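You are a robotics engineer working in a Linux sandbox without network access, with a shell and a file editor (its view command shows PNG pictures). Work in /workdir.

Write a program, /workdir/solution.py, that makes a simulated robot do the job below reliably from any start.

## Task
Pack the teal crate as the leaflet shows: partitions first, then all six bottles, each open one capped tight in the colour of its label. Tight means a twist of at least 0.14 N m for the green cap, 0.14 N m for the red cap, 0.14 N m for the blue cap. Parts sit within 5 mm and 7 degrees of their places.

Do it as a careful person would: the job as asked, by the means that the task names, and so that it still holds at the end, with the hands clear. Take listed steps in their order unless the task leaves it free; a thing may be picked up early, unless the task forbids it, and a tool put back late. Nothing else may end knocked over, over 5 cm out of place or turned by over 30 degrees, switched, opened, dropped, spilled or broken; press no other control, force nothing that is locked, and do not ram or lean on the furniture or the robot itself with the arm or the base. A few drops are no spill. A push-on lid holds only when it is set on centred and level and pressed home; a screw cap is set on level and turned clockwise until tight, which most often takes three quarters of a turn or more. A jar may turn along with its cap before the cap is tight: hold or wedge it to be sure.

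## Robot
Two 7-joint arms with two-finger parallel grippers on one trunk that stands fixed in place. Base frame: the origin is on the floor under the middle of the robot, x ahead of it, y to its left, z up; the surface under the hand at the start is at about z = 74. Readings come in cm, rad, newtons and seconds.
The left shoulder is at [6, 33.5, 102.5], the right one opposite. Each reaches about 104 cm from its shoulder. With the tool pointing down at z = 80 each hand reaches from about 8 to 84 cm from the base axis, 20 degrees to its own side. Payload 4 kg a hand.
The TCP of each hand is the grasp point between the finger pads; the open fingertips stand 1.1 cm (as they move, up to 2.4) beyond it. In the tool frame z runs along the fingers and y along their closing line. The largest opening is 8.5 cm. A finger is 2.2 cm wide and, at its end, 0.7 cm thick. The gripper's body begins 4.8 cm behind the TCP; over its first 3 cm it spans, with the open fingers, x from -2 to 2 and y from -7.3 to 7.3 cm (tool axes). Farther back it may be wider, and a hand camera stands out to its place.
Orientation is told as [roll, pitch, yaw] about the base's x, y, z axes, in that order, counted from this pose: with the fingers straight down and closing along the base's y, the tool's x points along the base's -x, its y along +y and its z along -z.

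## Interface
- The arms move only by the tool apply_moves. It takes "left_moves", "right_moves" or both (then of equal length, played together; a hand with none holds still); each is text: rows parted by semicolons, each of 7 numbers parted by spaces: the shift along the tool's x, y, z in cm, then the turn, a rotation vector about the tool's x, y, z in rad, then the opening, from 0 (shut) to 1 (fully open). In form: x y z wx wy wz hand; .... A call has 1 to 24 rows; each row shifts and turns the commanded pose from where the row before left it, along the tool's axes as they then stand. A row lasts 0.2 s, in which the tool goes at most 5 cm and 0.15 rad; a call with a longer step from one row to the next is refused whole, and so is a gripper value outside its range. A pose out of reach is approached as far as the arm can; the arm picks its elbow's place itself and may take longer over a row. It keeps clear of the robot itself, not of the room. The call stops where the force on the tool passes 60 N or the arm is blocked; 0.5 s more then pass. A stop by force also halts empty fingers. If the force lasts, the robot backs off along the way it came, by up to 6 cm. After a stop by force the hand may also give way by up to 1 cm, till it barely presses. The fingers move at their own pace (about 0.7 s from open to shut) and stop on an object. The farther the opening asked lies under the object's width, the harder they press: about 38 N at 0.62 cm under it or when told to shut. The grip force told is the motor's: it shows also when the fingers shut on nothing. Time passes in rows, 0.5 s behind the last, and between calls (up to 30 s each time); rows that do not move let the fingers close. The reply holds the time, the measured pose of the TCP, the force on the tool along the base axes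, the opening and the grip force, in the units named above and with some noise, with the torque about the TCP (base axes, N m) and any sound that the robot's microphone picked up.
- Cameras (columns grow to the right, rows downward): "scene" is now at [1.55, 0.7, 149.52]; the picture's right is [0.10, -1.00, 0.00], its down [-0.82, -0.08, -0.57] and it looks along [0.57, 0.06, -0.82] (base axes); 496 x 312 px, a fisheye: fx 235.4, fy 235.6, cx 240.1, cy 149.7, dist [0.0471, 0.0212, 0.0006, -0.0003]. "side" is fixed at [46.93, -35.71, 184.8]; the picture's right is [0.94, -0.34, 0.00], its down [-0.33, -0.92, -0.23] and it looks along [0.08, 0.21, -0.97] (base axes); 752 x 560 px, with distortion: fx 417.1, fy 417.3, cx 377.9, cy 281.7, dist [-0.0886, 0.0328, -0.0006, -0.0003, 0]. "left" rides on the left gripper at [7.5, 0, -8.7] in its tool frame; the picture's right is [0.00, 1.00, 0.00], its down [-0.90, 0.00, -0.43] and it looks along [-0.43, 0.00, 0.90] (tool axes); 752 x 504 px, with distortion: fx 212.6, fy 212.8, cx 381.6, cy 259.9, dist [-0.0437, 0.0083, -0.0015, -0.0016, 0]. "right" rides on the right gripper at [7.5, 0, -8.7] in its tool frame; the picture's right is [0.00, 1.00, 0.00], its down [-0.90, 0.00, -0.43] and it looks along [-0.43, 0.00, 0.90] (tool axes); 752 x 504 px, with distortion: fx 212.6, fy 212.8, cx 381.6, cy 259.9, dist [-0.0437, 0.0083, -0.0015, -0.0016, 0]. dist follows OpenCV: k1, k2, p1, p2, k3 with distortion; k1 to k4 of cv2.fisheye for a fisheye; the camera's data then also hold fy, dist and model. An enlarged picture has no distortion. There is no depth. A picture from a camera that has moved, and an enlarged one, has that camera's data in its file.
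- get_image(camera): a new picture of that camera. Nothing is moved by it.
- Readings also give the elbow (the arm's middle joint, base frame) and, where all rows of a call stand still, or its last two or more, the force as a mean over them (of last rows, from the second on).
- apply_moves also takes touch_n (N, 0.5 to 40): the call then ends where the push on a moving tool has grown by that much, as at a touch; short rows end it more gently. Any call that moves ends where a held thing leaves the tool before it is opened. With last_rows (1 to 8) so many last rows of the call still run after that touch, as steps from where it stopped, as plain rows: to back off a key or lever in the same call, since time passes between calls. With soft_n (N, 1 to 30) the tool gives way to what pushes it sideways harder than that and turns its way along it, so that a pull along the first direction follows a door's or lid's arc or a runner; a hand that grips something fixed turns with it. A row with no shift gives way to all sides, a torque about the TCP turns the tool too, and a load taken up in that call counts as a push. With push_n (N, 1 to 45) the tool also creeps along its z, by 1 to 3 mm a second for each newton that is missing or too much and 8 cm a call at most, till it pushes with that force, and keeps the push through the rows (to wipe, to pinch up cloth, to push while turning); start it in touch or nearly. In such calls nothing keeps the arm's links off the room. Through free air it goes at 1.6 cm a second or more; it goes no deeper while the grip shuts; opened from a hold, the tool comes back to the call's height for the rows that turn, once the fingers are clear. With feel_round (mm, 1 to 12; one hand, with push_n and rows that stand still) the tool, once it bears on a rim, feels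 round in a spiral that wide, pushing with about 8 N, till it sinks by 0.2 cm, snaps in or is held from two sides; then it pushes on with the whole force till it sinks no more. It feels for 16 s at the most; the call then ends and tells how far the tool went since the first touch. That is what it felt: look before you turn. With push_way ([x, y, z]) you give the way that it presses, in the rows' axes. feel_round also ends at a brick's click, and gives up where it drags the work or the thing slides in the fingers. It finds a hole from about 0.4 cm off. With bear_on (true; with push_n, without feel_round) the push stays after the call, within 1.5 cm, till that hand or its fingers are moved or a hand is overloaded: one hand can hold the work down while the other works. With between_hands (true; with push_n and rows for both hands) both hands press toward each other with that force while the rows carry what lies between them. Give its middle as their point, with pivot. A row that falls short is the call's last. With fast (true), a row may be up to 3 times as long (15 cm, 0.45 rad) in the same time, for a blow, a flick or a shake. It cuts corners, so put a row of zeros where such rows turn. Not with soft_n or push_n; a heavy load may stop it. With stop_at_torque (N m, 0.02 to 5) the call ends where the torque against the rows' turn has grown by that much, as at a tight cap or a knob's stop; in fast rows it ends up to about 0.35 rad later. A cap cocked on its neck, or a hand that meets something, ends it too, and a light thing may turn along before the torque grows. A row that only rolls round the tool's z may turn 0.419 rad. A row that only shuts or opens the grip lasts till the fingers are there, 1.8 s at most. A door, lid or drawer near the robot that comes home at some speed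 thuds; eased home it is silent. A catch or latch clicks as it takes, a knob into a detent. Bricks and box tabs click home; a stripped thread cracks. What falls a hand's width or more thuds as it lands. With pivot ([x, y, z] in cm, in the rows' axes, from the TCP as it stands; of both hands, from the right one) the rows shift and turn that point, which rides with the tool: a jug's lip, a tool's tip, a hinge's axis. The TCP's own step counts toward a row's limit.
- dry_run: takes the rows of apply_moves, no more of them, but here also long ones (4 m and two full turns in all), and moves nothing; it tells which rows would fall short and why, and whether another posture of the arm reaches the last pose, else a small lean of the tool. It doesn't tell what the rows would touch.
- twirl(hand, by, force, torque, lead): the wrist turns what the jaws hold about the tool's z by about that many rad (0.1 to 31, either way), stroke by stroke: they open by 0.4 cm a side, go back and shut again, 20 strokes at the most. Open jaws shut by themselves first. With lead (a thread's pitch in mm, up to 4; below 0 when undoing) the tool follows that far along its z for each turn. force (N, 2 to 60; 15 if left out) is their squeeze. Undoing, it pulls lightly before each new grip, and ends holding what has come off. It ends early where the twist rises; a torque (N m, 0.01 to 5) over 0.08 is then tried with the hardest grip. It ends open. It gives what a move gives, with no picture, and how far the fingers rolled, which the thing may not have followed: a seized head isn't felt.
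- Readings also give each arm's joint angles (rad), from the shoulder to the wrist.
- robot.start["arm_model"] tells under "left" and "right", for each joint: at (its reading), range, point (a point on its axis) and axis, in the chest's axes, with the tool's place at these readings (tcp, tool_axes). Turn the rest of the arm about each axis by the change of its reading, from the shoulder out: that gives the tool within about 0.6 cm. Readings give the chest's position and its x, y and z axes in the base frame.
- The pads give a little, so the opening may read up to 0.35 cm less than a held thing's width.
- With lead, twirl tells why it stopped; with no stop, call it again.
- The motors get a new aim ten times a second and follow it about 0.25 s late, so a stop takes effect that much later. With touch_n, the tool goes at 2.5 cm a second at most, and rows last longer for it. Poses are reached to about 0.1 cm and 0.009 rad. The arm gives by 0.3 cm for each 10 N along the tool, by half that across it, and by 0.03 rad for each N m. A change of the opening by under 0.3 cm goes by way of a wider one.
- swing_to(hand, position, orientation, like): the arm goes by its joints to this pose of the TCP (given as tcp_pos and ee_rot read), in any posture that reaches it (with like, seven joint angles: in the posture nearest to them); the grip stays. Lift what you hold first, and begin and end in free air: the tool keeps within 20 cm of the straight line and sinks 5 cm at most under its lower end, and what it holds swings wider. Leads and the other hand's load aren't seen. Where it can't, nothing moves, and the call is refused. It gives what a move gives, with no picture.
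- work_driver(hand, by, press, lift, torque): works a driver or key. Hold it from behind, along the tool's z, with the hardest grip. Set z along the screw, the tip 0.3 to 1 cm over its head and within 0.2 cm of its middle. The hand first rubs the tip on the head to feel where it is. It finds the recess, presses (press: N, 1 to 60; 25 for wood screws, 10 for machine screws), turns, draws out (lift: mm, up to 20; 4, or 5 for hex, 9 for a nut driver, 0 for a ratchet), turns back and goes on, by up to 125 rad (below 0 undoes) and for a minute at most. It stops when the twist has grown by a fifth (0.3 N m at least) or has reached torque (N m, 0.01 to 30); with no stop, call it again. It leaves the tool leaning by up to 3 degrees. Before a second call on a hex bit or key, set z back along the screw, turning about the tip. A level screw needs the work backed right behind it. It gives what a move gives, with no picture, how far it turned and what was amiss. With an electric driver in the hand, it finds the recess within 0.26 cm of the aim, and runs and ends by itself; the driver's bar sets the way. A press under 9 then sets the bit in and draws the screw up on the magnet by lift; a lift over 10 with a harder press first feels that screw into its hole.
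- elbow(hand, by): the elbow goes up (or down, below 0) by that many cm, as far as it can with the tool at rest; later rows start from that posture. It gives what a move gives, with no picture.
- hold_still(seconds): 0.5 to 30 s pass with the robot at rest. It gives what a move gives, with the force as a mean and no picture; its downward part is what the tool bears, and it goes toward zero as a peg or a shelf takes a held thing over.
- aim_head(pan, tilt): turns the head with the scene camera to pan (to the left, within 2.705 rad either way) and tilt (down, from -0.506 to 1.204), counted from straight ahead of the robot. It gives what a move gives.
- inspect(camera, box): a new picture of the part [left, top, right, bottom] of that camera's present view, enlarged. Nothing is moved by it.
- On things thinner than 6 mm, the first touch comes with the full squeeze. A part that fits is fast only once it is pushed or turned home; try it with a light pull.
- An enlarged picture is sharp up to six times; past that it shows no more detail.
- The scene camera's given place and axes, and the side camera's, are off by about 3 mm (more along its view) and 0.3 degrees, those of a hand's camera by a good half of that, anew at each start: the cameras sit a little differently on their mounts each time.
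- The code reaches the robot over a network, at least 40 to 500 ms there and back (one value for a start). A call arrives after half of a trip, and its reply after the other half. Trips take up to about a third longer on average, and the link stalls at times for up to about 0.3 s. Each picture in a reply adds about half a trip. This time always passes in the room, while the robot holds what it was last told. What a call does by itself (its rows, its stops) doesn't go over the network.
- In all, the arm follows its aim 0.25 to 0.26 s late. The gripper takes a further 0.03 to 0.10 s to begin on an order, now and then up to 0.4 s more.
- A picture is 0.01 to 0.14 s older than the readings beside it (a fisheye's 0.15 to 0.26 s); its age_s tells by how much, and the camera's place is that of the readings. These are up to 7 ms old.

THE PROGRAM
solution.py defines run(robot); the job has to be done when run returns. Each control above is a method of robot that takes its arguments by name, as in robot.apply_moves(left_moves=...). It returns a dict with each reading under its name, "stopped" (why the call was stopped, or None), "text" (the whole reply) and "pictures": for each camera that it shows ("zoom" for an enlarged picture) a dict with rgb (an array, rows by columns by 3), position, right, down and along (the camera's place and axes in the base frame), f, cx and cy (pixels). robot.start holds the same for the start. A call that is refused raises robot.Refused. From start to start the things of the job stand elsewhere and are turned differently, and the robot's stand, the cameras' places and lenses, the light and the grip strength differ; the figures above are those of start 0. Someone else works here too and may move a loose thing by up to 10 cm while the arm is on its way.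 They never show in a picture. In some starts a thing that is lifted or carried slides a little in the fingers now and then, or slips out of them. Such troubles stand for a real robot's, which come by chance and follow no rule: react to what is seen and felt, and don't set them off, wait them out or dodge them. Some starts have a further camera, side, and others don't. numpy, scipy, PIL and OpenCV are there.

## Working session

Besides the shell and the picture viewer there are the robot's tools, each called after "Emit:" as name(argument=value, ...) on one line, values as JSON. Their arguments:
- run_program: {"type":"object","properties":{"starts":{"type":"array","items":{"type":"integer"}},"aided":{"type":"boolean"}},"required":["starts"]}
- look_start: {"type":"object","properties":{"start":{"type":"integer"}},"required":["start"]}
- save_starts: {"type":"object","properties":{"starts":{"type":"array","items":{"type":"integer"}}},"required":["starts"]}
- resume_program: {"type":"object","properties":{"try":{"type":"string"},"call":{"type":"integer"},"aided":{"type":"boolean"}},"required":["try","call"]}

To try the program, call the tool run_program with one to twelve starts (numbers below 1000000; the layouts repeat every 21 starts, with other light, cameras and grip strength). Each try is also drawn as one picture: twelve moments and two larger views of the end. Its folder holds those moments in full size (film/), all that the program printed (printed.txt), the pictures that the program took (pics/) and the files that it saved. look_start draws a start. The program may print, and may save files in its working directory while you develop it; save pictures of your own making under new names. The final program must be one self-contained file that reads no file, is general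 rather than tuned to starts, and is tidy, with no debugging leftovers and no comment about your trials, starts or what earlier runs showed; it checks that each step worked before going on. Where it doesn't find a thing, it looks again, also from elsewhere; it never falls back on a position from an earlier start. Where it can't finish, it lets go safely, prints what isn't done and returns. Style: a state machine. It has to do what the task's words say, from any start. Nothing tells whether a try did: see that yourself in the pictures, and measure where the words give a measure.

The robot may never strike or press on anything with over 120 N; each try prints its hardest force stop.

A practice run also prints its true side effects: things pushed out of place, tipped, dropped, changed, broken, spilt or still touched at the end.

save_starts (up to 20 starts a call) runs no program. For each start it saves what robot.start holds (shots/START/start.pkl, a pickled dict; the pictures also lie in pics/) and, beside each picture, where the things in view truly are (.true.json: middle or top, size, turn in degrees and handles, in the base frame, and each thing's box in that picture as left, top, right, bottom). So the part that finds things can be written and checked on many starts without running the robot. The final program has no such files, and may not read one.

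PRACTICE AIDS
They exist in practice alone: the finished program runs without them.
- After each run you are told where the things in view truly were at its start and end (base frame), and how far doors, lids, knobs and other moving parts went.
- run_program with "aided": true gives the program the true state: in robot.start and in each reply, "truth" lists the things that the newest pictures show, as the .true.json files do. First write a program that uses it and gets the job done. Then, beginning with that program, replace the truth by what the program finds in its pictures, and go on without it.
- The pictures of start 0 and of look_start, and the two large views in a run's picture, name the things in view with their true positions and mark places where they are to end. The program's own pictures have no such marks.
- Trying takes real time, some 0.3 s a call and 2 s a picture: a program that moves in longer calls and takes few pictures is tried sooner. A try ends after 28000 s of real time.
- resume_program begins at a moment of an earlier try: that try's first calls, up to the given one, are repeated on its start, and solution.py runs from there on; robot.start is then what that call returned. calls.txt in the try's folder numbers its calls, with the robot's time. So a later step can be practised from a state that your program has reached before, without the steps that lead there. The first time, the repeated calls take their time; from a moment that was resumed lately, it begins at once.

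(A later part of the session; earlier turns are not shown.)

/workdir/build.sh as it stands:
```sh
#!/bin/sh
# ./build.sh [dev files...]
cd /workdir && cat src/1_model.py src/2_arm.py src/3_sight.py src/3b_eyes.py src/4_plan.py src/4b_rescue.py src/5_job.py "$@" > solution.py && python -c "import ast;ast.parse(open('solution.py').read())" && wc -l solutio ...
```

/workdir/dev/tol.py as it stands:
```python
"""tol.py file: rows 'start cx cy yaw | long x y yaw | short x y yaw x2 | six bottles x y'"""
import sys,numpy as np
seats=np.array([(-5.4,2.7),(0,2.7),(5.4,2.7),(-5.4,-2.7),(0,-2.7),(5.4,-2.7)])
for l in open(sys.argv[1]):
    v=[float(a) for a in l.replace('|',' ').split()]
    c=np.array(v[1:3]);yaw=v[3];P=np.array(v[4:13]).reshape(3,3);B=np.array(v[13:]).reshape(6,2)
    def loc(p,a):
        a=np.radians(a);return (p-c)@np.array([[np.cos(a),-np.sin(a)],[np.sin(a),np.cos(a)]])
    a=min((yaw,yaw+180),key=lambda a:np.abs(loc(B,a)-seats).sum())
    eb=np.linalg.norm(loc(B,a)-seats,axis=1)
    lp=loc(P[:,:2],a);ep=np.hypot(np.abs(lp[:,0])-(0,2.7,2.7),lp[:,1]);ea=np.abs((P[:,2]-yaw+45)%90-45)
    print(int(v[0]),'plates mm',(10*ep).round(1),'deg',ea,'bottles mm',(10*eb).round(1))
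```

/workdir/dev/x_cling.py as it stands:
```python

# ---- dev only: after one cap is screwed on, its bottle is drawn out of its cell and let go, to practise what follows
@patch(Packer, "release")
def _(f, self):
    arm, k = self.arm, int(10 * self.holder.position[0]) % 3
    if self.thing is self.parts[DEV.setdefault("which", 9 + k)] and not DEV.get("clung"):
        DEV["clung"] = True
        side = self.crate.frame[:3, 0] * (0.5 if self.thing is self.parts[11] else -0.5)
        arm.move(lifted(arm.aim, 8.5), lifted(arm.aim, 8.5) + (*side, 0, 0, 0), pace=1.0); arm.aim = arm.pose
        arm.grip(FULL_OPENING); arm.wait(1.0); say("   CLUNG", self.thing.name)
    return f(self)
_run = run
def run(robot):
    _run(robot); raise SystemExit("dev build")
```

Emit:
run_program(starts=[11,12,13,14,15,16,17,18,19,20], aided=false)

```text
start 11: the program ran to its end; ended at 1439 s after 1035 calls; force stops 0; side effects: none; picture: runs/037_start11/film.png
truly, at the start (base frame, cm): refill crate middle [65.1, 6.8, 77.4], turned 0.0 degrees; long partition middle [78.9, 23.9, 77.6], turned -97.0 degrees; short partition middle [71.6, 26.8, 77.6], turned -97.0 degrees; short partition middle [74.9, 22.4, 77.6], turned -97.0 degrees; ketchup bottle middle [63.1, 41.5, 81.2], turned -2.0 degrees; fish sauce bottle middle [67.5, -6.1, 81.2], turned -69.0 degrees; chilli sauce bottle middle [63.1, 31.0, 81.2], turned 90.0 degrees; vinegar bottle middle [79.6, -6.8, 81.0], turned -107.0 degrees; soy sauce bottle middle [69.7, -19.3, 81.0], turned -65.0 degrees; cooking oil bottle middle [76.7, -42.0, 81.0], turned -28.0 degrees; green cap middle [54.8, -10.0, 74.8], turned -101.0 degrees; red cap middle [70.8, -28.0, 74.8], turned -120.0 degrees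; blue cap middle [68.7, -34.5, 74.8], turned -45.0 degrees; partition holder middle [75.1, 24.4, 75.0], turned -97.0 degrees
truly, at the end (base frame, cm): refill crate middle [65.1, 6.8, 77.4], turned 1.0 degrees; long partition middle [65.1, 6.9, 77.5], turned -179.0 degrees; short partition middle [62.5, 6.8, 77.5], turned -89.0 degrees; short partition middle [67.8, 6.9, 77.5], turned -90.0 degrees; ketchup bottle middle [59.6, 9.4, 81.7], turned -3.0 degrees; fish sauce bottle middle [65.3, 9.5, 81.7], turned -69.0 degrees; chilli sauce bottle middle [70.4, 9.6, 81.7], turned 90.0 degrees; vinegar bottle middle [59.7, 3.9, 81.5], turned 20.0 degrees; soy sauce bottle middle [65.1, 3.9, 81.5], turned 57.0 degrees; cooking oil bottle middle [70.6, 4.3, 81.5], turned 85.0 degrees; green cap middle [59.7, 3.9, 88.0], turned -139.0 degrees; red cap middle [65.1, 3.9, 88.0], turned -129.0 degrees; blue cap middle [70.6, 4.3, 88.0], turned -90.0 degrees
Trouble with the soy sauce bottle: the right hand did not get through: stopped in row 8 (right hand): the held thing left the tool; the commanded pose is now the measured one
Trouble with the cooking oil bottle: the right hand did not get through: stopped in row 11 (right hand): the held thing left the tool; the commanded pose is now the measured one
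Trouble with the cooking oil bottle: it does not go into its place
The crate is packed and the caps are tight.

start 12: the program ran to its end; ended at 1190 s after 818 calls; force stops 0; side effects: none; picture: runs/037_start12/film.png
truly, at the start (base frame, cm): refill crate middle [64.9, -1.8, 77.4], turned 169.0 degrees; long partition middle [73.3, 19.0, 77.6], turned -69.0 degrees; short partition middle [65.5, 18.2, 77.6], turned -69.0 degrees; short partition middle [70.5, 15.8, 77.6], turned -69.0 degrees; ketchup bottle middle [53.0, 31.0, 81.2], turned -38.0 degrees; fish sauce bottle middle [55.3, -23.0, 81.2], turned -23.0 degrees; chilli sauce bottle middle [53.6, 17.0, 81.2], turned 82.0 degrees; vinegar bottle middle [73.7, -41.4, 81.0], turned 53.0 degrees; soy sauce bottle middle [77.5, -57.5, 81.0], turned 118.0 degrees; cooking oil bottle middle [70.0, -15.1, 81.0], turned 177.0 degrees; green cap middle [71.5, -23.7, 74.8], turned 151.0 degrees; red cap middle [70.4, -34.9, 74.8], turned 0.0 degrees; blue cap middle [79.6, -34.3, 74.8], turned 135.0 degrees; partition holder middle [69.8, 17.7, 75.0], turned -69.0 degrees
truly, at the end (base frame, cm): refill crate middle [64.9, -1.8, 77.4], turned 169.0 degrees; long partition middle [65.0, -1.8, 77.5], turned -11.0 degrees; short partition middle [67.7, -2.3, 77.5], turned -101.0 degrees; short partition middle [62.3, -1.3, 77.5], turned -101.0 degrees; ketchup bottle middle [60.1, 1.9, 81.7], turned -38.0 degrees; fish sauce bottle middle [65.5, 0.8, 81.7], turned -23.0 degrees; chilli sauce bottle middle [70.7, -0.2, 81.7], turned 82.0 degrees; vinegar bottle middle [59.4, -3.6, 81.5], turned 179.0 degrees; soy sauce bottle middle [64.3, -4.4, 81.5], turned -51.0 degrees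; cooking oil bottle middle [69.8, -5.7, 81.5], turned -59.0 degrees; green cap middle [59.4, -3.6, 88.0], turned 97.0 degrees; red cap middle [64.3, -4.4, 88.0], turned -50.0 degrees; blue cap middle [69.8, -5.7, 88.0], turned 154.0 degrees
The crate is packed and the caps are tight.

start 13: the program ran to its end; ended at 1325 s after 925 calls; force stops 0; side effects: none; picture: runs/037_start13/film.png
truly, at the start (base frame, cm): refill crate middle [68.2, -6.6, 77.4], turned -165.0 degrees; long partition middle [77.0, 14.7, 77.6], turned -79.0 degrees; short partition middle [69.1, 15.2, 77.6], turned -79.0 degrees; short partition middle [73.6, 12.0, 77.6], turned -79.0 degrees; ketchup bottle middle [59.4, 18.0, 81.2], turned -122.0 degrees; fish sauce bottle middle [53.0, 28.4, 81.2], turned 153.0 degrees; chilli sauce bottle middle [50.9, 9.4, 81.2], turned -81.0 degrees; vinegar bottle middle [53.1, -22.0, 81.0], turned -145.0 degrees; soy sauce bottle middle [64.4, -43.7, 81.0], turned 128.0 degrees; cooking oil bottle middle [74.3, -21.6, 81.0], turned -113.0 degrees; green cap middle [63.9, -28.6, 74.8], turned 63.0 degrees; red cap middle [70.4, -56.2, 74.8], turned 170.0 degrees; blue cap middle [70.8, -31.6, 74.8], turned 103.0 degrees; partition holder middle [73.2, 14.0, 75.0], turned -79.0 degrees
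truly, at the end (base frame, cm): refill crate middle [68.0, -6.4, 77.4], turned -165.0 degrees; long partition middle [68.1, -6.5, 77.5], turned 15.0 degrees; short partition middle [65.5, -7.1, 77.5], turned -75.0 degrees; short partition middle [70.7, -5.7, 77.5], turned -74.0 degrees; ketchup bottle middle [73.9, -7.5, 81.7], turned -123.0 degrees; fish sauce bottle middle [68.8, -8.8, 81.7], turned 153.0 degrees; chilli sauce bottle middle [63.6, -10.3, 81.7], turned -80.0 degrees; vinegar bottle middle [72.4, -2.4, 81.5], turned -26.0 degrees; soy sauce bottle middle [67.3, -3.9, 81.5], turned -97.0 degrees; cooking oil bottle middle [62.2, -5.2, 81.5], turned 17.0 degrees; green cap middle [72.4, -2.4, 88.0], turned 17.0 degrees; red cap middle [67.3, -3.9, 88.0], turned 125.0 degrees; blue cap middle [62.2, -5.2, 88.0], turned 52.0 degrees
The crate is packed and the caps are tight.

start 14: the program ran to its end; ended at 1585 s after 965 calls; force stops 0; side effects: none; picture: runs/037_start14/film.png
truly, at the start (base frame, cm): refill crate middle [66.1, -12.7, 77.4], turned 24.0 degrees; long partition middle [77.5, 7.7, 77.6], turned -102.0 degrees; short partition middle [70.4, 11.2, 77.6], turned -102.0 degrees; short partition middle [73.3, 6.6, 77.6], turned -102.0 degrees; ketchup bottle middle [51.0, 6.5, 81.2], turned 17.0 degrees; fish sauce bottle middle [70.4, 27.5, 81.2], turned -131.0 degrees; chilli sauce bottle middle [53.5, 19.1, 81.2], turned 67.0 degrees; vinegar bottle middle [80.6, -51.1, 81.0], turned -135.0 degrees; soy sauce bottle middle [67.2, -29.8, 81.0], turned 55.0 degrees; cooking oil bottle middle [72.7, -56.7, 81.0], turned -159.0 degrees; green cap middle [61.4, -40.7, 74.8], turned 34.0 degrees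; red cap middle [49.0, -21.7, 74.8], turned -27.0 degrees; blue cap middle [48.8, -40.4, 74.8], turned 6.0 degrees; partition holder middle [73.7, 8.5, 75.0], turned -102.0 degrees
truly, at the end (base frame, cm): refill crate middle [66.1, -12.6, 77.4], turned 24.0 degrees; long partition middle [66.1, -12.6, 77.5], turned -156.0 degrees; short partition middle [63.7, -13.6, 77.5], turned -66.0 degrees; short partition middle [68.6, -11.5, 77.5], turned -66.0 degrees; ketchup bottle middle [72.3, -13.0, 81.7], turned 16.0 degrees; fish sauce bottle middle [67.1, -15.0, 81.7], turned -146.0 degrees; chilli sauce bottle middle [62.4, -17.2, 81.7], turned 67.0 degrees; vinegar bottle middle [70.1, -8.0, 81.5], turned -10.0 degrees; soy sauce bottle middle [64.9, -10.1, 81.5], turned 176.0 degrees; cooking oil bottle middle [60.0, -12.3, 81.5], turned -38.0 degrees; green cap middle [70.1, -8.0, 88.0], turned -6.0 degrees; red cap middle [64.9, -10.1, 88.0], turned -70.0 degrees; blue cap middle [60.0, -12.3, 88.0], turned -38.0 degrees
The crate is packed and the caps are tight.

start 15: the program ran to its end; ended at 1351 s after 906 calls; force stops 0; side effects: none; picture: runs/037_start15/film.png
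truly, at the start (base frame, cm): refill crate middle [68.7, 3.4, 77.4], turned -84.0 degrees; long partition middle [72.7, 26.1, 77.6], turned -87.0 degrees; short partition middle [65.0, 27.7, 77.6], turned -87.0 degrees; short partition middle [69.0, 23.9, 77.6], turned -87.0 degrees; ketchup bottle middle [48.2, 24.2, 81.2], turned 10.0 degrees; fish sauce bottle middle [53.3, 1.3, 81.2], turned 33.0 degrees; chilli sauce bottle middle [63.1, 44.7, 81.2], turned 147.0 degrees; vinegar bottle middle [47.9, -14.5, 81.0], turned 59.0 degrees; soy sauce bottle middle [66.4, -16.7, 81.0], turned 99.0 degrees; cooking oil bottle middle [52.7, -25.0, 81.0], turned 174.0 degrees; green cap middle [93.5, -20.3, 74.8], turned 151.0 degrees; red cap middle [76.1, -28.8, 74.8], turned -88.0 degrees; blue cap middle [54.2, -38.5, 74.8], turned -9.0 degrees; partition holder middle [68.9, 25.9, 75.0], turned -87.0 degrees
truly, at the end (base frame, cm): refill crate middle [68.9, 3.6, 77.4], turned -84.0 degrees; long partition middle [69.0, 3.5, 77.5], turned -84.0 degrees; short partition middle [68.7, 6.2, 77.5], turned -174.0 degrees; short partition middle [69.2, 0.8, 77.5], turned 6.0 degrees; ketchup bottle middle [71.2, 9.4, 81.7], turned 9.0 degrees; fish sauce bottle middle [71.8, 3.6, 81.7], turned 39.0 degrees; chilli sauce bottle middle [71.9, -1.6, 81.7], turned 147.0 degrees; vinegar bottle middle [65.8, 8.4, 81.5], turned -171.0 degrees; soy sauce bottle middle [66.2, 3.3, 81.5], turned -135.0 degrees; cooking oil bottle middle [66.8, -2.1, 81.5], turned -21.0 degrees; green cap middle [65.8, 8.4, 88.0], turned -170.0 degrees; red cap middle [66.2, 3.3, 88.0], turned -125.0 degrees; blue cap middle [66.8, -2.1, 88.0], turned -24.0 degrees
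Trouble with the fish sauce bottle: it slipped out of the fingers
The crate is packed and the caps are tight.

start 16: the program ran to its end; ended at 1398 s after 801 calls; force stops 0; side effects: none; picture: runs/037_start16/film.png
truly, at the start (base frame, cm): refill crate middle [61.1, -8.2, 77.4], turned 173.0 degrees; long partition middle [78.3, 24.1, 77.6], turned -89.0 degrees; short partition middle [70.7, 25.9, 77.6], turned -89.0 degrees; short partition middle [74.6, 22.0, 77.6], turned -89.0 degrees; ketchup bottle middle [61.5, 29.5, 81.2], turned -108.0 degrees; fish sauce bottle middle [62.1, 10.0, 81.2], turned 72.0 degrees; chilli sauce bottle middle [51.2, 28.7, 81.2], turned -93.0 degrees; vinegar bottle middle [59.3, -37.2, 81.0], turned -103.0 degrees; soy sauce bottle middle [78.2, -35.4, 81.0], turned 45.0 degrees; cooking oil bottle middle [61.0, -20.8, 81.0], turned 22.0 degrees; green cap middle [70.0, -22.7, 74.8], turned -130.0 degrees; red cap middle [75.5, -8.8, 74.8], turned -78.0 degrees; blue cap middle [83.2, -22.5, 74.8], turned 57.0 degrees
truly, at the end (base frame, cm): refill crate middle [61.1, -8.2, 77.4], turned 174.0 degrees; long partition middle [61.1, -8.2, 77.5], turned 174.0 degrees; short partition middle [63.8, -8.5, 77.5], turned -97.0 degrees; short partition middle [58.4, -7.9, 77.5], turned -96.0 degrees; ketchup bottle middle [66.2, -11.7, 81.7], turned -107.0 degrees; fish sauce bottle middle [60.8, -10.8, 81.7], turned 72.0 degrees; chilli sauce bottle middle [55.6, -10.2, 81.7], turned -93.0 degrees; vinegar bottle middle [67.0, -6.1, 81.5], turned 22.0 degrees; soy sauce bottle middle [61.3, -5.3, 81.5], turned 140.0 degrees; cooking oil bottle middle [56.0, -5.1, 81.5], turned 147.0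 degrees; green cap middle [67.0, -6.1, 88.0], turned 176.0 degrees; red cap middle [61.3, -5.3, 88.0], turned -86.0 degrees; blue cap middle [56.0, -5.1, 88.0], turned 33.0 degrees
The crate is packed and the caps are tight.

start 17: the program ran to its end; ended at 1566 s after 1035 calls; force stops 0; side effects: none; picture: runs/037_start17/film.png
truly, at the start (base frame, cm): refill crate middle [66.4, -1.6, 77.4], turned 77.0 degrees; long partition middle [67.1, 27.4, 77.6], turned -77.0 degrees; short partition middle [59.3, 27.7, 77.6], turned -77.0 degrees; short partition middle [63.9, 24.6, 77.6], turned -77.0 degrees; ketchup bottle middle [49.7, 30.5, 81.2], turned -88.0 degrees; fish sauce bottle middle [53.9, 7.4, 81.2], turned 179.0 degrees; chilli sauce bottle middle [48.6, 20.0, 81.2], turned -117.0 degrees; vinegar bottle middle [61.4, -23.7, 81.0], turned -74.0 degrees; soy sauce bottle middle [50.0, -25.9, 81.0], turned -97.0 degrees; cooking oil bottle middle [59.1, -45.0, 81.0], turned -162.0 degrees; green cap middle [68.5, -23.7, 74.8], turned -168.0 degrees; red cap middle [47.1, -0.4, 74.8], turned -180.0 degrees; blue cap middle [74.7, -19.5, 74.8], turned 86.0 degrees; partition holder middle [63.4, 26.6, 75.0], turned -77.0 degrees
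truly, at the end (base frame, cm): refill crate middle [66.4, -1.8, 77.4], turned 77.0 degrees; long partition middle [66.5, -1.8, 77.5], turned -103.0 degrees; short partition middle [67.1, 0.8, 77.5], turned 167.0 degrees; short partition middle [65.8, -4.4, 77.5], turned -13.0 degrees; ketchup bottle middle [70.3, 2.6, 81.7], turned -87.0 degrees; fish sauce bottle middle [69.0, -2.1, 81.7], turned 178.0 degrees; chilli sauce bottle middle [67.8, -7.6, 81.7], turned -117.0 degrees; vinegar bottle middle [65.2, 3.9, 81.5], turned 49.0 degrees; soy sauce bottle middle [63.6, -1.4, 81.5], turned 57.0 degrees; cooking oil bottle middle [62.5, -6.5, 81.5], turned -37.0 degrees; green cap middle [65.2, 3.9, 88.0], turned 164.0 degrees; red cap middle [63.6, -1.4, 88.0], turned 164.0 degrees; blue cap middle [62.5, -6.5, 88.0], turned -157.0 degrees
Trouble with the soy sauce bottle: the right hand did not get through: stopped in row 9 (right hand): the held thing left the tool; the commanded pose is now the measured one
Trouble with the blue cap: the right hand did not get through: stopped in row 16 (right hand): the held thing left the tool; the commanded pose is now the measured one
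Trouble with the blue cap: the left arm cannot swing there: it found no way there; nothing moved
The crate is packed and the caps are tight.

start 18: the program ran to its end; ended at 1530 s after 981 calls; force stops 0; side effects: none; picture: runs/037_start18/film.png
truly, at the start (base frame, cm): refill crate middle [66.4, -13.1, 77.4], turned 27.0 degrees; long partition middle [65.7, 16.8, 77.6], turned -70.0 degrees; short partition middle [57.9, 16.0, 77.6], turned -70.0 degrees; short partition middle [62.8, 13.6, 77.6], turned -70.0 degrees; ketchup bottle middle [47.7, 31.0, 81.2], turned 36.0 degrees; fish sauce bottle middle [49.0, 6.3, 81.2], turned -53.0 degrees; chilli sauce bottle middle [66.9, 35.1, 81.2], turned 140.0 degrees; vinegar bottle middle [47.9, -8.9, 81.0], turned -82.0 degrees; soy sauce bottle middle [54.0, -36.1, 81.0], turned 78.0 degrees; cooking oil bottle middle [62.2, -28.5, 81.0], turned -118.0 degrees; green cap middle [47.6, -26.2, 74.8], turned 161.0 degrees; red cap middle [82.7, -32.1, 74.8], turned 87.0 degrees; blue cap middle [88.8, -44.5, 74.8], turned -25.0 degrees; partition holder middle [62.1, 15.4, 75.0], turned -70.0 degrees
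truly, at the end (base frame, cm): refill crate middle [66.5, -13.0, 77.4], turned 27.0 degrees; long partition middle [66.5, -13.0, 77.5], turned 27.0 degrees; short partition middle [64.1, -14.2, 77.5], turned -63.0 degrees; short partition middle [68.9, -11.7, 77.5], turned -63.0 degrees; ketchup bottle middle [72.5, -13.0, 81.7], turned 36.0 degrees; fish sauce bottle middle [67.8, -15.3, 81.7], turned -53.0 degrees; chilli sauce bottle middle [62.8, -17.8, 81.7], turned 110.0 degrees; vinegar bottle middle [70.0, -8.0, 81.5], turned 43.0 degrees; soy sauce bottle middle [65.2, -10.3, 81.5], turned -162.0 degrees; cooking oil bottle middle [60.7, -12.8, 81.5], turned 4.0 degrees; green cap middle [70.0, -8.0, 88.0], turned 107.0 degrees; red cap middle [65.2, -10.3, 88.0], turned 102.0 degrees; blue cap middle [60.7, -12.8, 88.0], turned 36.0 degrees
The crate is packed and the caps are tight.

start 19: the program ran to its end; ended at 1455 s after 896 calls; force stops 0; side effects: none; picture: runs/037_start19/film.png
truly, at the start (base frame, cm): refill crate middle [62.1, -4.5, 77.4], turned -2.0 degrees; long partition middle [61.3, 17.9, 77.6], turned -95.0 degrees; short partition middle [53.9, 20.6, 77.6], turned -95.0 degrees; short partition middle [57.3, 16.2, 77.6], turned -95.0 degrees; ketchup bottle middle [46.1, 19.0, 81.2], turned 35.0 degrees; fish sauce bottle middle [47.9, -13.2, 81.2], turned -89.0 degrees; chilli sauce bottle middle [42.2, 28.5, 81.2], turned -37.0 degrees; vinegar bottle middle [46.0, -26.3, 81.0], turned -41.0 degrees; soy sauce bottle middle [45.4, -35.0, 81.0], turned 121.0 degrees; cooking oil bottle middle [79.1, -44.5, 81.0], turned -84.0 degrees; green cap middle [67.9, -38.7, 74.8], turned 31.0 degrees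; red cap middle [48.2, -50.8, 74.8], turned 52.0 degrees; blue cap middle [54.7, -27.4, 74.8], turned 85.0 degrees; partition holder middle [57.5, 18.2, 75.0], turned -95.0 degrees
truly, at the end (base frame, cm): refill crate middle [62.0, -4.5, 77.4], turned -2.0 degrees; long partition middle [62.0, -4.5, 77.5], turned 178.0 degrees; short partition middle [64.8, -4.7, 77.5], turned -92.0 degrees; short partition middle [59.3, -4.4, 77.5], turned -92.0 degrees; ketchup bottle middle [67.2, -7.2, 81.7], turned 35.0 degrees; fish sauce bottle middle [61.8, -7.2, 81.7], turned -88.0 degrees; chilli sauce bottle middle [56.4, -7.1, 81.7], turned -37.0 degrees; vinegar bottle middle [67.5, -1.9, 81.5], turned 83.0 degrees; soy sauce bottle middle [62.1, -1.9, 81.5], turned -115.0 degrees; cooking oil bottle middle [56.8, -1.6, 81.5], turned 82.0 degrees; green cap middle [67.5, -1.9, 88.0], turned -26.0 degrees; red cap middle [62.1, -1.9, 88.0], turned -2.0 degrees; blue cap middle [56.8, -1.6, 88.0], turned 27.0 degrees
Trouble with the red cap: the right hand did not get through: stopped in row 12 (right hand): the held thing left the tool; the commanded pose is now the measured one
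The crate is packed and the caps are tight.

start 20: the program ran to its end; ended at 1341 s after 873 calls; force stops 0; side effects: none; picture: runs/037_start20/film.png
truly, at the start (base frame, cm): refill crate middle [57.0, -8.3, 77.4], turned 115.0 degrees; long partition middle [72.1, 22.4, 77.6], turned -89.0 degrees; short partition middle [64.5, 24.3, 77.6], turned -89.0 degrees; short partition middle [68.4, 20.3, 77.6], turned -89.0 degrees; ketchup bottle middle [70.4, 42.7, 81.2], turned -142.0 degrees; fish sauce bottle middle [55.3, 21.6, 81.2], turned 113.0 degrees; chilli sauce bottle middle [46.1, 20.2, 81.2], turned -173.0 degrees; vinegar bottle middle [79.7, -17.0, 81.0], turned 30.0 degrees; soy sauce bottle middle [54.1, -27.1, 81.0], turned -74.0 degrees; cooking oil bottle middle [63.6, -25.2, 81.0], turned 109.0 degrees; green cap middle [62.6, -32.3, 74.8], turned -37.0 degrees; red cap middle [56.4, -46.5, 74.8], turned -24.0 degrees; blue cap middle [52.6, 10.4, 74.8], turned -6.0 degrees; partition holder middle [68.3, 22.3, 75.0], turned -89.0 degrees
truly, at the end (base frame, cm): refill crate middle [57.0, -8.3, 77.4], turned 115.0 degrees; long partition middle [57.1, -8.3, 77.5], turned -65.0 degrees; short partition middle [55.9, -5.9, 77.5], turned -155.0 degrees; short partition middle [58.2, -10.7, 77.5], turned -155.0 degrees; ketchup bottle middle [57.3, -2.2, 81.7], turned -142.0 degrees; fish sauce bottle middle [59.5, -7.1, 81.7], turned 113.0 degrees; chilli sauce bottle middle [61.9, -12.0, 81.7], turned -175.0 degrees; vinegar bottle middle [52.3, -4.6, 81.5], turned 156.0 degrees; soy sauce bottle middle [54.6, -9.4, 81.5], turned 48.0 degrees; cooking oil bottle middle [56.9, -14.1, 81.5], turned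 -129.0 degrees; green cap middle [52.3, -4.6, 88.0], turned -46.0 degrees; red cap middle [54.6, -9.4, 88.0], turned -52.0 degrees; blue cap middle [56.9, -14.1, 88.0], turned -50.0 degrees
Trouble with the chilli sauce bottle: the right hand did not get through: stopped in row 9 (right hand): the held thing left the tool; the commanded pose is now the measured one
The crate is packed and the caps are tight.
```

```bash
cd /workdir && cat > tmp/t37.txt <<'E'
11 65.1 6.8 1 | 65.1 6.9 -179 62.5 6.8 -89 67.8 6.9 -90 | 59.6 9.4 65.3 9.5 70.4 9.6 59.7 3.9 65.1 3.9 70.6 4.3
12 64.9 -1.8 169 | 65.0 -1.8 -11 67.7 -2.3 -101 62.3 -1.3 -101 | 60.1 1.9 65.5 0.8 70.7 -0.2 59.4 -3.6 64.3 -4.4 69.8 -5.7
13 68.0 -6.4 -165 | 68.1 -6.5 15 65.5 -7.1 -75 70.7 -5.7 -74 | 73.9 -7.5 68.8 -8.8 63.6 -10.3 72.4 -2.4 67.3 -3.9 62.2 -5.2
14 66.1 -12.6 24 | 66.1 -12.6 -156 63.7 -13.6 -66 68.6 -11.5 -66 | 72.3 -13.0 67.1 -15.0 62.4 -17.2 70.1 -8.0 64.9 -10.1 60.0 -12.3
15 68.9 3.6 -84 | 69.0 3.5 -84 68.7 6.2 -174 69.2 0.8 6 | 71.2 9.4 71.8 3.6 71.9 -1.6 65.8 8.4 66.2 3.3 66.8 -2.1
16 61.1 -8.2 174 | 61.1 -8.2 174 63.8 -8.5 -97 58.4 -7.9 -96 | 66.2 -11.7 60.8 -10.8 55.6 -10.2 67.0 -6.1 61.3 -5.3 56.0 -5.1
17 66.4 -1.8 77 | 66.5 -1.8 -103 67.1 0.8 167 65.8 -4.4 -13 | 70.3 2.6 69.0 -2.1 67.8 -7.6 65.2 3.9 63.6 -1.4 62.5 -6.5
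18 66.5 -13.0 27 | 66.5 -13.0 27 64.1 -14.2 -63 68.9 -11.7 -63 | 72.5 -13.0 67.8 -15.3 62.8 -17.8 70.0 -8.0 65.2 -10.3 60.7 -12.8
19 62.0 -4.5 -2 | 62.0 -4.5 178 64.8 -4.7 -92 59.3 -4.4 -92 | 67.2 -7.2 61.8 -7.2 56.4 -7.1 67.5 -1.9 62.1 -1.9 56.8 -1.6
20 57.0 -8.3 115 | 57.1 -8.3 -65 55.9 -5.9 -155 58.2 -10.7 -155 | 57.3 -2.2 59.5 -7.1 61.9 -12.0 52.3 -4.6 54.6 -9.4 56.9 -14.1
E
python dev/tol.py tmp/t37.txt; ls runs/037_start11; ls runs/037_start11/film; for s in 11 15 17 19 20; do echo == $s; grep -n -i "thud\|crack\|click" runs/037_start$s/calls.txt | cut -c1-200 | head; done; head -5 runs/037_start11/calls.txt | cut -c1-300
```

```text
11 plates mm [1.  1.1 0.5] deg [0. 0. 1.] bottles mm [0.5 2.5 0.5 1.2 2.1 1.2]
12 plates mm [1.  1.5 0.5] deg [0. 0. 0.] bottles mm [0.2 1.  0.3 3.6 1.  2.5]
13 plates mm [1.4 1.1 0.9] deg [0. 0. 1.] bottles mm [1.1 2.3 1.6 1.2 1.1 1.2]
14 plates mm [0.  1.2 0.3] deg [0. 0. 0.] bottles mm [2.1 1.2 1.5 1.8 1.1 0.7]
15 plates mm [1.4 1.2 1.2] deg [0. 0. 0.] bottles mm [2.3 3.5 2.7 3.2 0.2 0.5]
16 plates mm [0.  0.2 0.2] deg [0. 1. 0.] bottles mm [2.5 0.9 1.9 2.5 2.3 1.5]
17 plates mm [1.  1.  0.3] deg [0. 0. 0.] bottles mm [2.6 3.1 0.7 2.7 2.7 0.7]
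18 plates mm [0.  0.3 0.7] deg [0. 0. 0.] bottles mm [0.6 1.3 1.3 1.7 3.  3.4]
19 plates mm [0.  1.5 0.1] deg [0. 0. 0.] bottles mm [2.1 1.1 1.4 0.9 1.  1. ]
20 plates mm [1.  0.6 0.8] deg [0. 0. 0.] bottles mm [1.5 0.8 1.8 0.6 0.6 2.4]
calls.txt
film
film.png
pics
printed.txt
solution.py
00_0s.png
01_48s.png
02_103s.png
03_168s.png
04_234s.png
05_342s.png
06_480s.png
07_668s.png
08_914s.png
09_1072s.png
10_1253s.png
11_1439s.png
== 11
== 15
== 17
== 19
== 20
1 1.2 s aim_head
2 1.3 s get_image
3 13.5 s swing_to
4 25.3 s swing_to
5 25.4 s inspect
```

View /workdir/runs/037_start11/film.png

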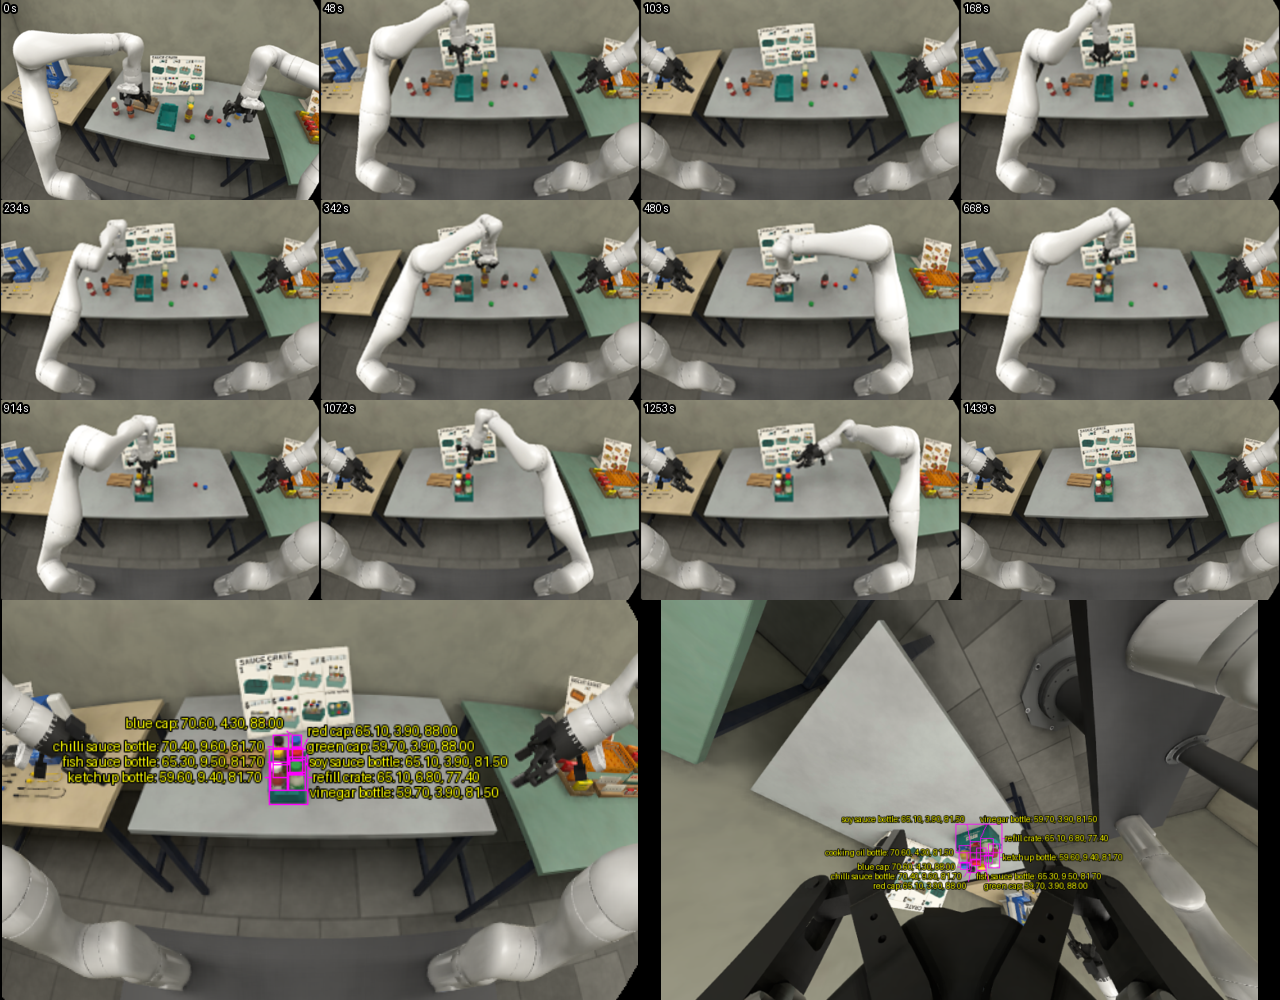

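View /workdir/runs/037_start19/film.png

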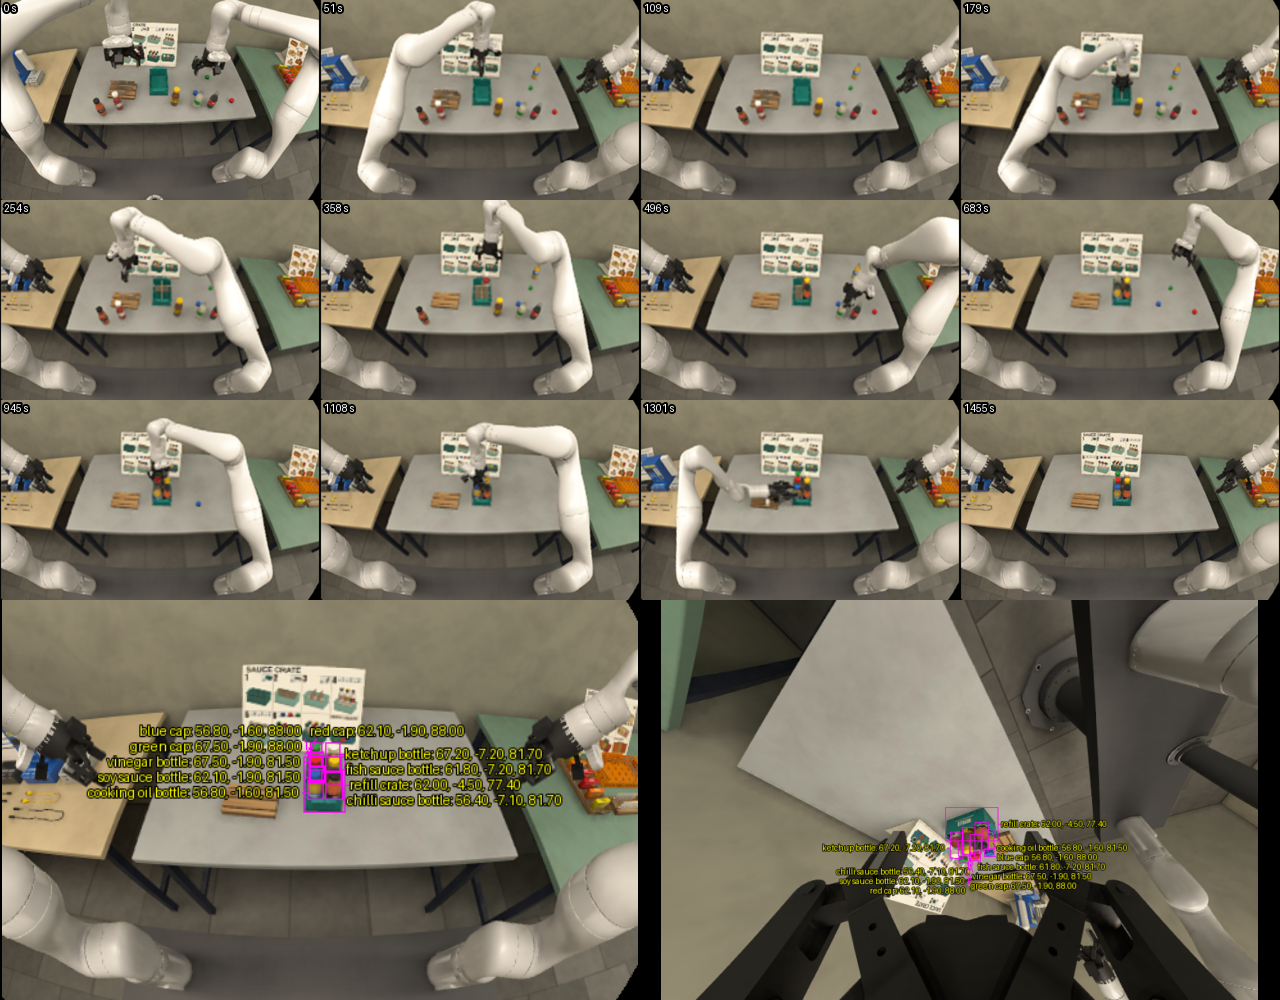

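```bash
cd /workdir && cp solution.py tmp/final_037.py && ./build.sh dev/watch.py dev/x_cling.py
```

```text
2477 solution.py
```

Emit:
run_program(starts=[300,301], aided=true)

```text
start 300: the program crashed; ended at 1538 s after 1038 calls; force stops 0; side effects: none; picture: runs/038_start300/film.png
truly, at the start (base frame, cm): refill crate middle [57.3, -8.5, 77.4], turned 18.0 degrees; long partition middle [72.9, 20.7, 77.6], turned -91.0 degrees; short partition middle [65.3, 22.9, 77.6], turned -91.0 degrees; short partition middle [69.1, 18.8, 77.6], turned -91.0 degrees; ketchup bottle middle [58.0, 15.5, 81.2], turned -94.0 degrees; fish sauce bottle middle [53.8, 6.0, 81.2], turned -81.0 degrees; chilli sauce bottle middle [60.6, 34.2, 81.2], turned -25.0 degrees; vinegar bottle middle [69.4, -49.7, 81.0], turned -75.0 degrees; soy sauce bottle middle [64.9, -23.4, 81.0], turned -10.0 degrees; cooking oil bottle middle [77.8, -27.6, 81.0], turned -179.0 degrees; green cap middle [52.3, -40.9, 74.8], turned -42.0 degrees; red cap middle [67.1, -38.9, 74.8], turned 170.0 degrees; blue cap middle [57.2, -22.4, 74.8], turned 150.0 degrees; partition holder middle [69.1, 20.8, 75.0], turned -91.0 degrees; leaflet middle [87.2, 5.6, 87.3], turned -89.0 degrees
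truly, at the end (base frame, cm): refill crate middle [57.3, -8.4, 77.4], turned 18.0 degrees; long partition middle [57.3, -8.4, 77.5], turned -162.0 degrees; short partition middle [60.0, -7.6, 77.5], turned -72.0 degrees; short partition middle [54.8, -9.3, 77.5], turned -72.0 degrees; ketchup bottle middle [63.2, -9.3, 81.7], turned -94.0 degrees; fish sauce bottle middle [58.2, -11.1, 81.7], turned -82.0 degrees; chilli sauce bottle middle [53.0, -12.6, 81.7], turned -25.0 degrees; vinegar bottle middle [61.8, -4.3, 81.5], turned -39.0 degrees; soy sauce bottle middle [56.7, -5.6, 81.5], turned 114.0 degrees; cooking oil bottle middle [51.7, -7.4, 81.5], turned -58.0 degrees; green cap middle [61.8, -4.3, 88.0], turned 176.0 degrees; red cap middle [56.7, -5.6, 88.0], turned 130.0 degrees; blue cap middle [51.7, -7.4, 88.0], turned 92.0 degrees
Trouble with the green cap: it does not show in its place
The crate is packed and the caps are tight.
dev build

start 301: the program crashed; ended at 1399 s after 947 calls; force stops 0; side effects: none; picture: runs/038_start301/film.png
truly, at the start (base frame, cm): refill crate middle [55.3, 3.1, 77.4], turned -167.0 degrees; long partition middle [80.6, 29.7, 77.6], turned -87.0 degrees; short partition middle [72.9, 31.3, 77.6], turned -87.0 degrees; short partition middle [76.9, 27.5, 77.6], turned -87.0 degrees; ketchup bottle middle [60.0, 24.9, 81.2], turned -141.0 degrees; fish sauce bottle middle [64.9, -15.2, 81.2], turned -52.0 degrees; chilli sauce bottle middle [50.6, 34.8, 81.2], turned 65.0 degrees; vinegar bottle middle [64.3, -27.6, 81.0], turned 176.0 degrees; soy sauce bottle middle [78.2, -27.7, 81.0], turned 134.0 degrees; cooking oil bottle middle [75.0, -17.7, 81.0], turned 78.0 degrees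; green cap middle [54.0, -15.7, 74.8], turned 15.0 degrees; red cap middle [47.7, -28.3, 74.8], turned 92.0 degrees; blue cap middle [72.9, -43.7, 74.8], turned 169.0 degrees
truly, at the end (base frame, cm): refill crate middle [55.2, 3.1, 77.4], turned -167.0 degrees; long partition middle [55.2, 3.0, 77.5], turned -167.0 degrees; short partition middle [52.5, 2.5, 77.5], turned -77.0 degrees; short partition middle [57.8, 3.6, 77.5], turned -77.0 degrees; ketchup bottle middle [60.9, 1.6, 81.7], turned -136.0 degrees; fish sauce bottle middle [55.8, 0.5, 81.7], turned -52.0 degrees; chilli sauce bottle middle [50.6, -0.9, 81.7], turned 65.0 degrees; vinegar bottle middle [60.1, 7.1, 81.5], turned -58.0 degrees; soy sauce bottle middle [54.6, 5.7, 81.5], turned -87.0 degrees; cooking oil bottle middle [49.5, 4.3, 81.5], turned -160.0 degrees; green cap middle [60.1, 7.1, 88.0], turned -35.0 degrees; red cap middle [54.6, 5.7, 88.0], turned 47.0 degrees; blue cap middle [49.5, 4.3, 88.0], turned 172.0 degrees
Trouble with the soy sauce bottle: it slipped out of the fingers
The crate is packed and the caps are tight.
dev build
```

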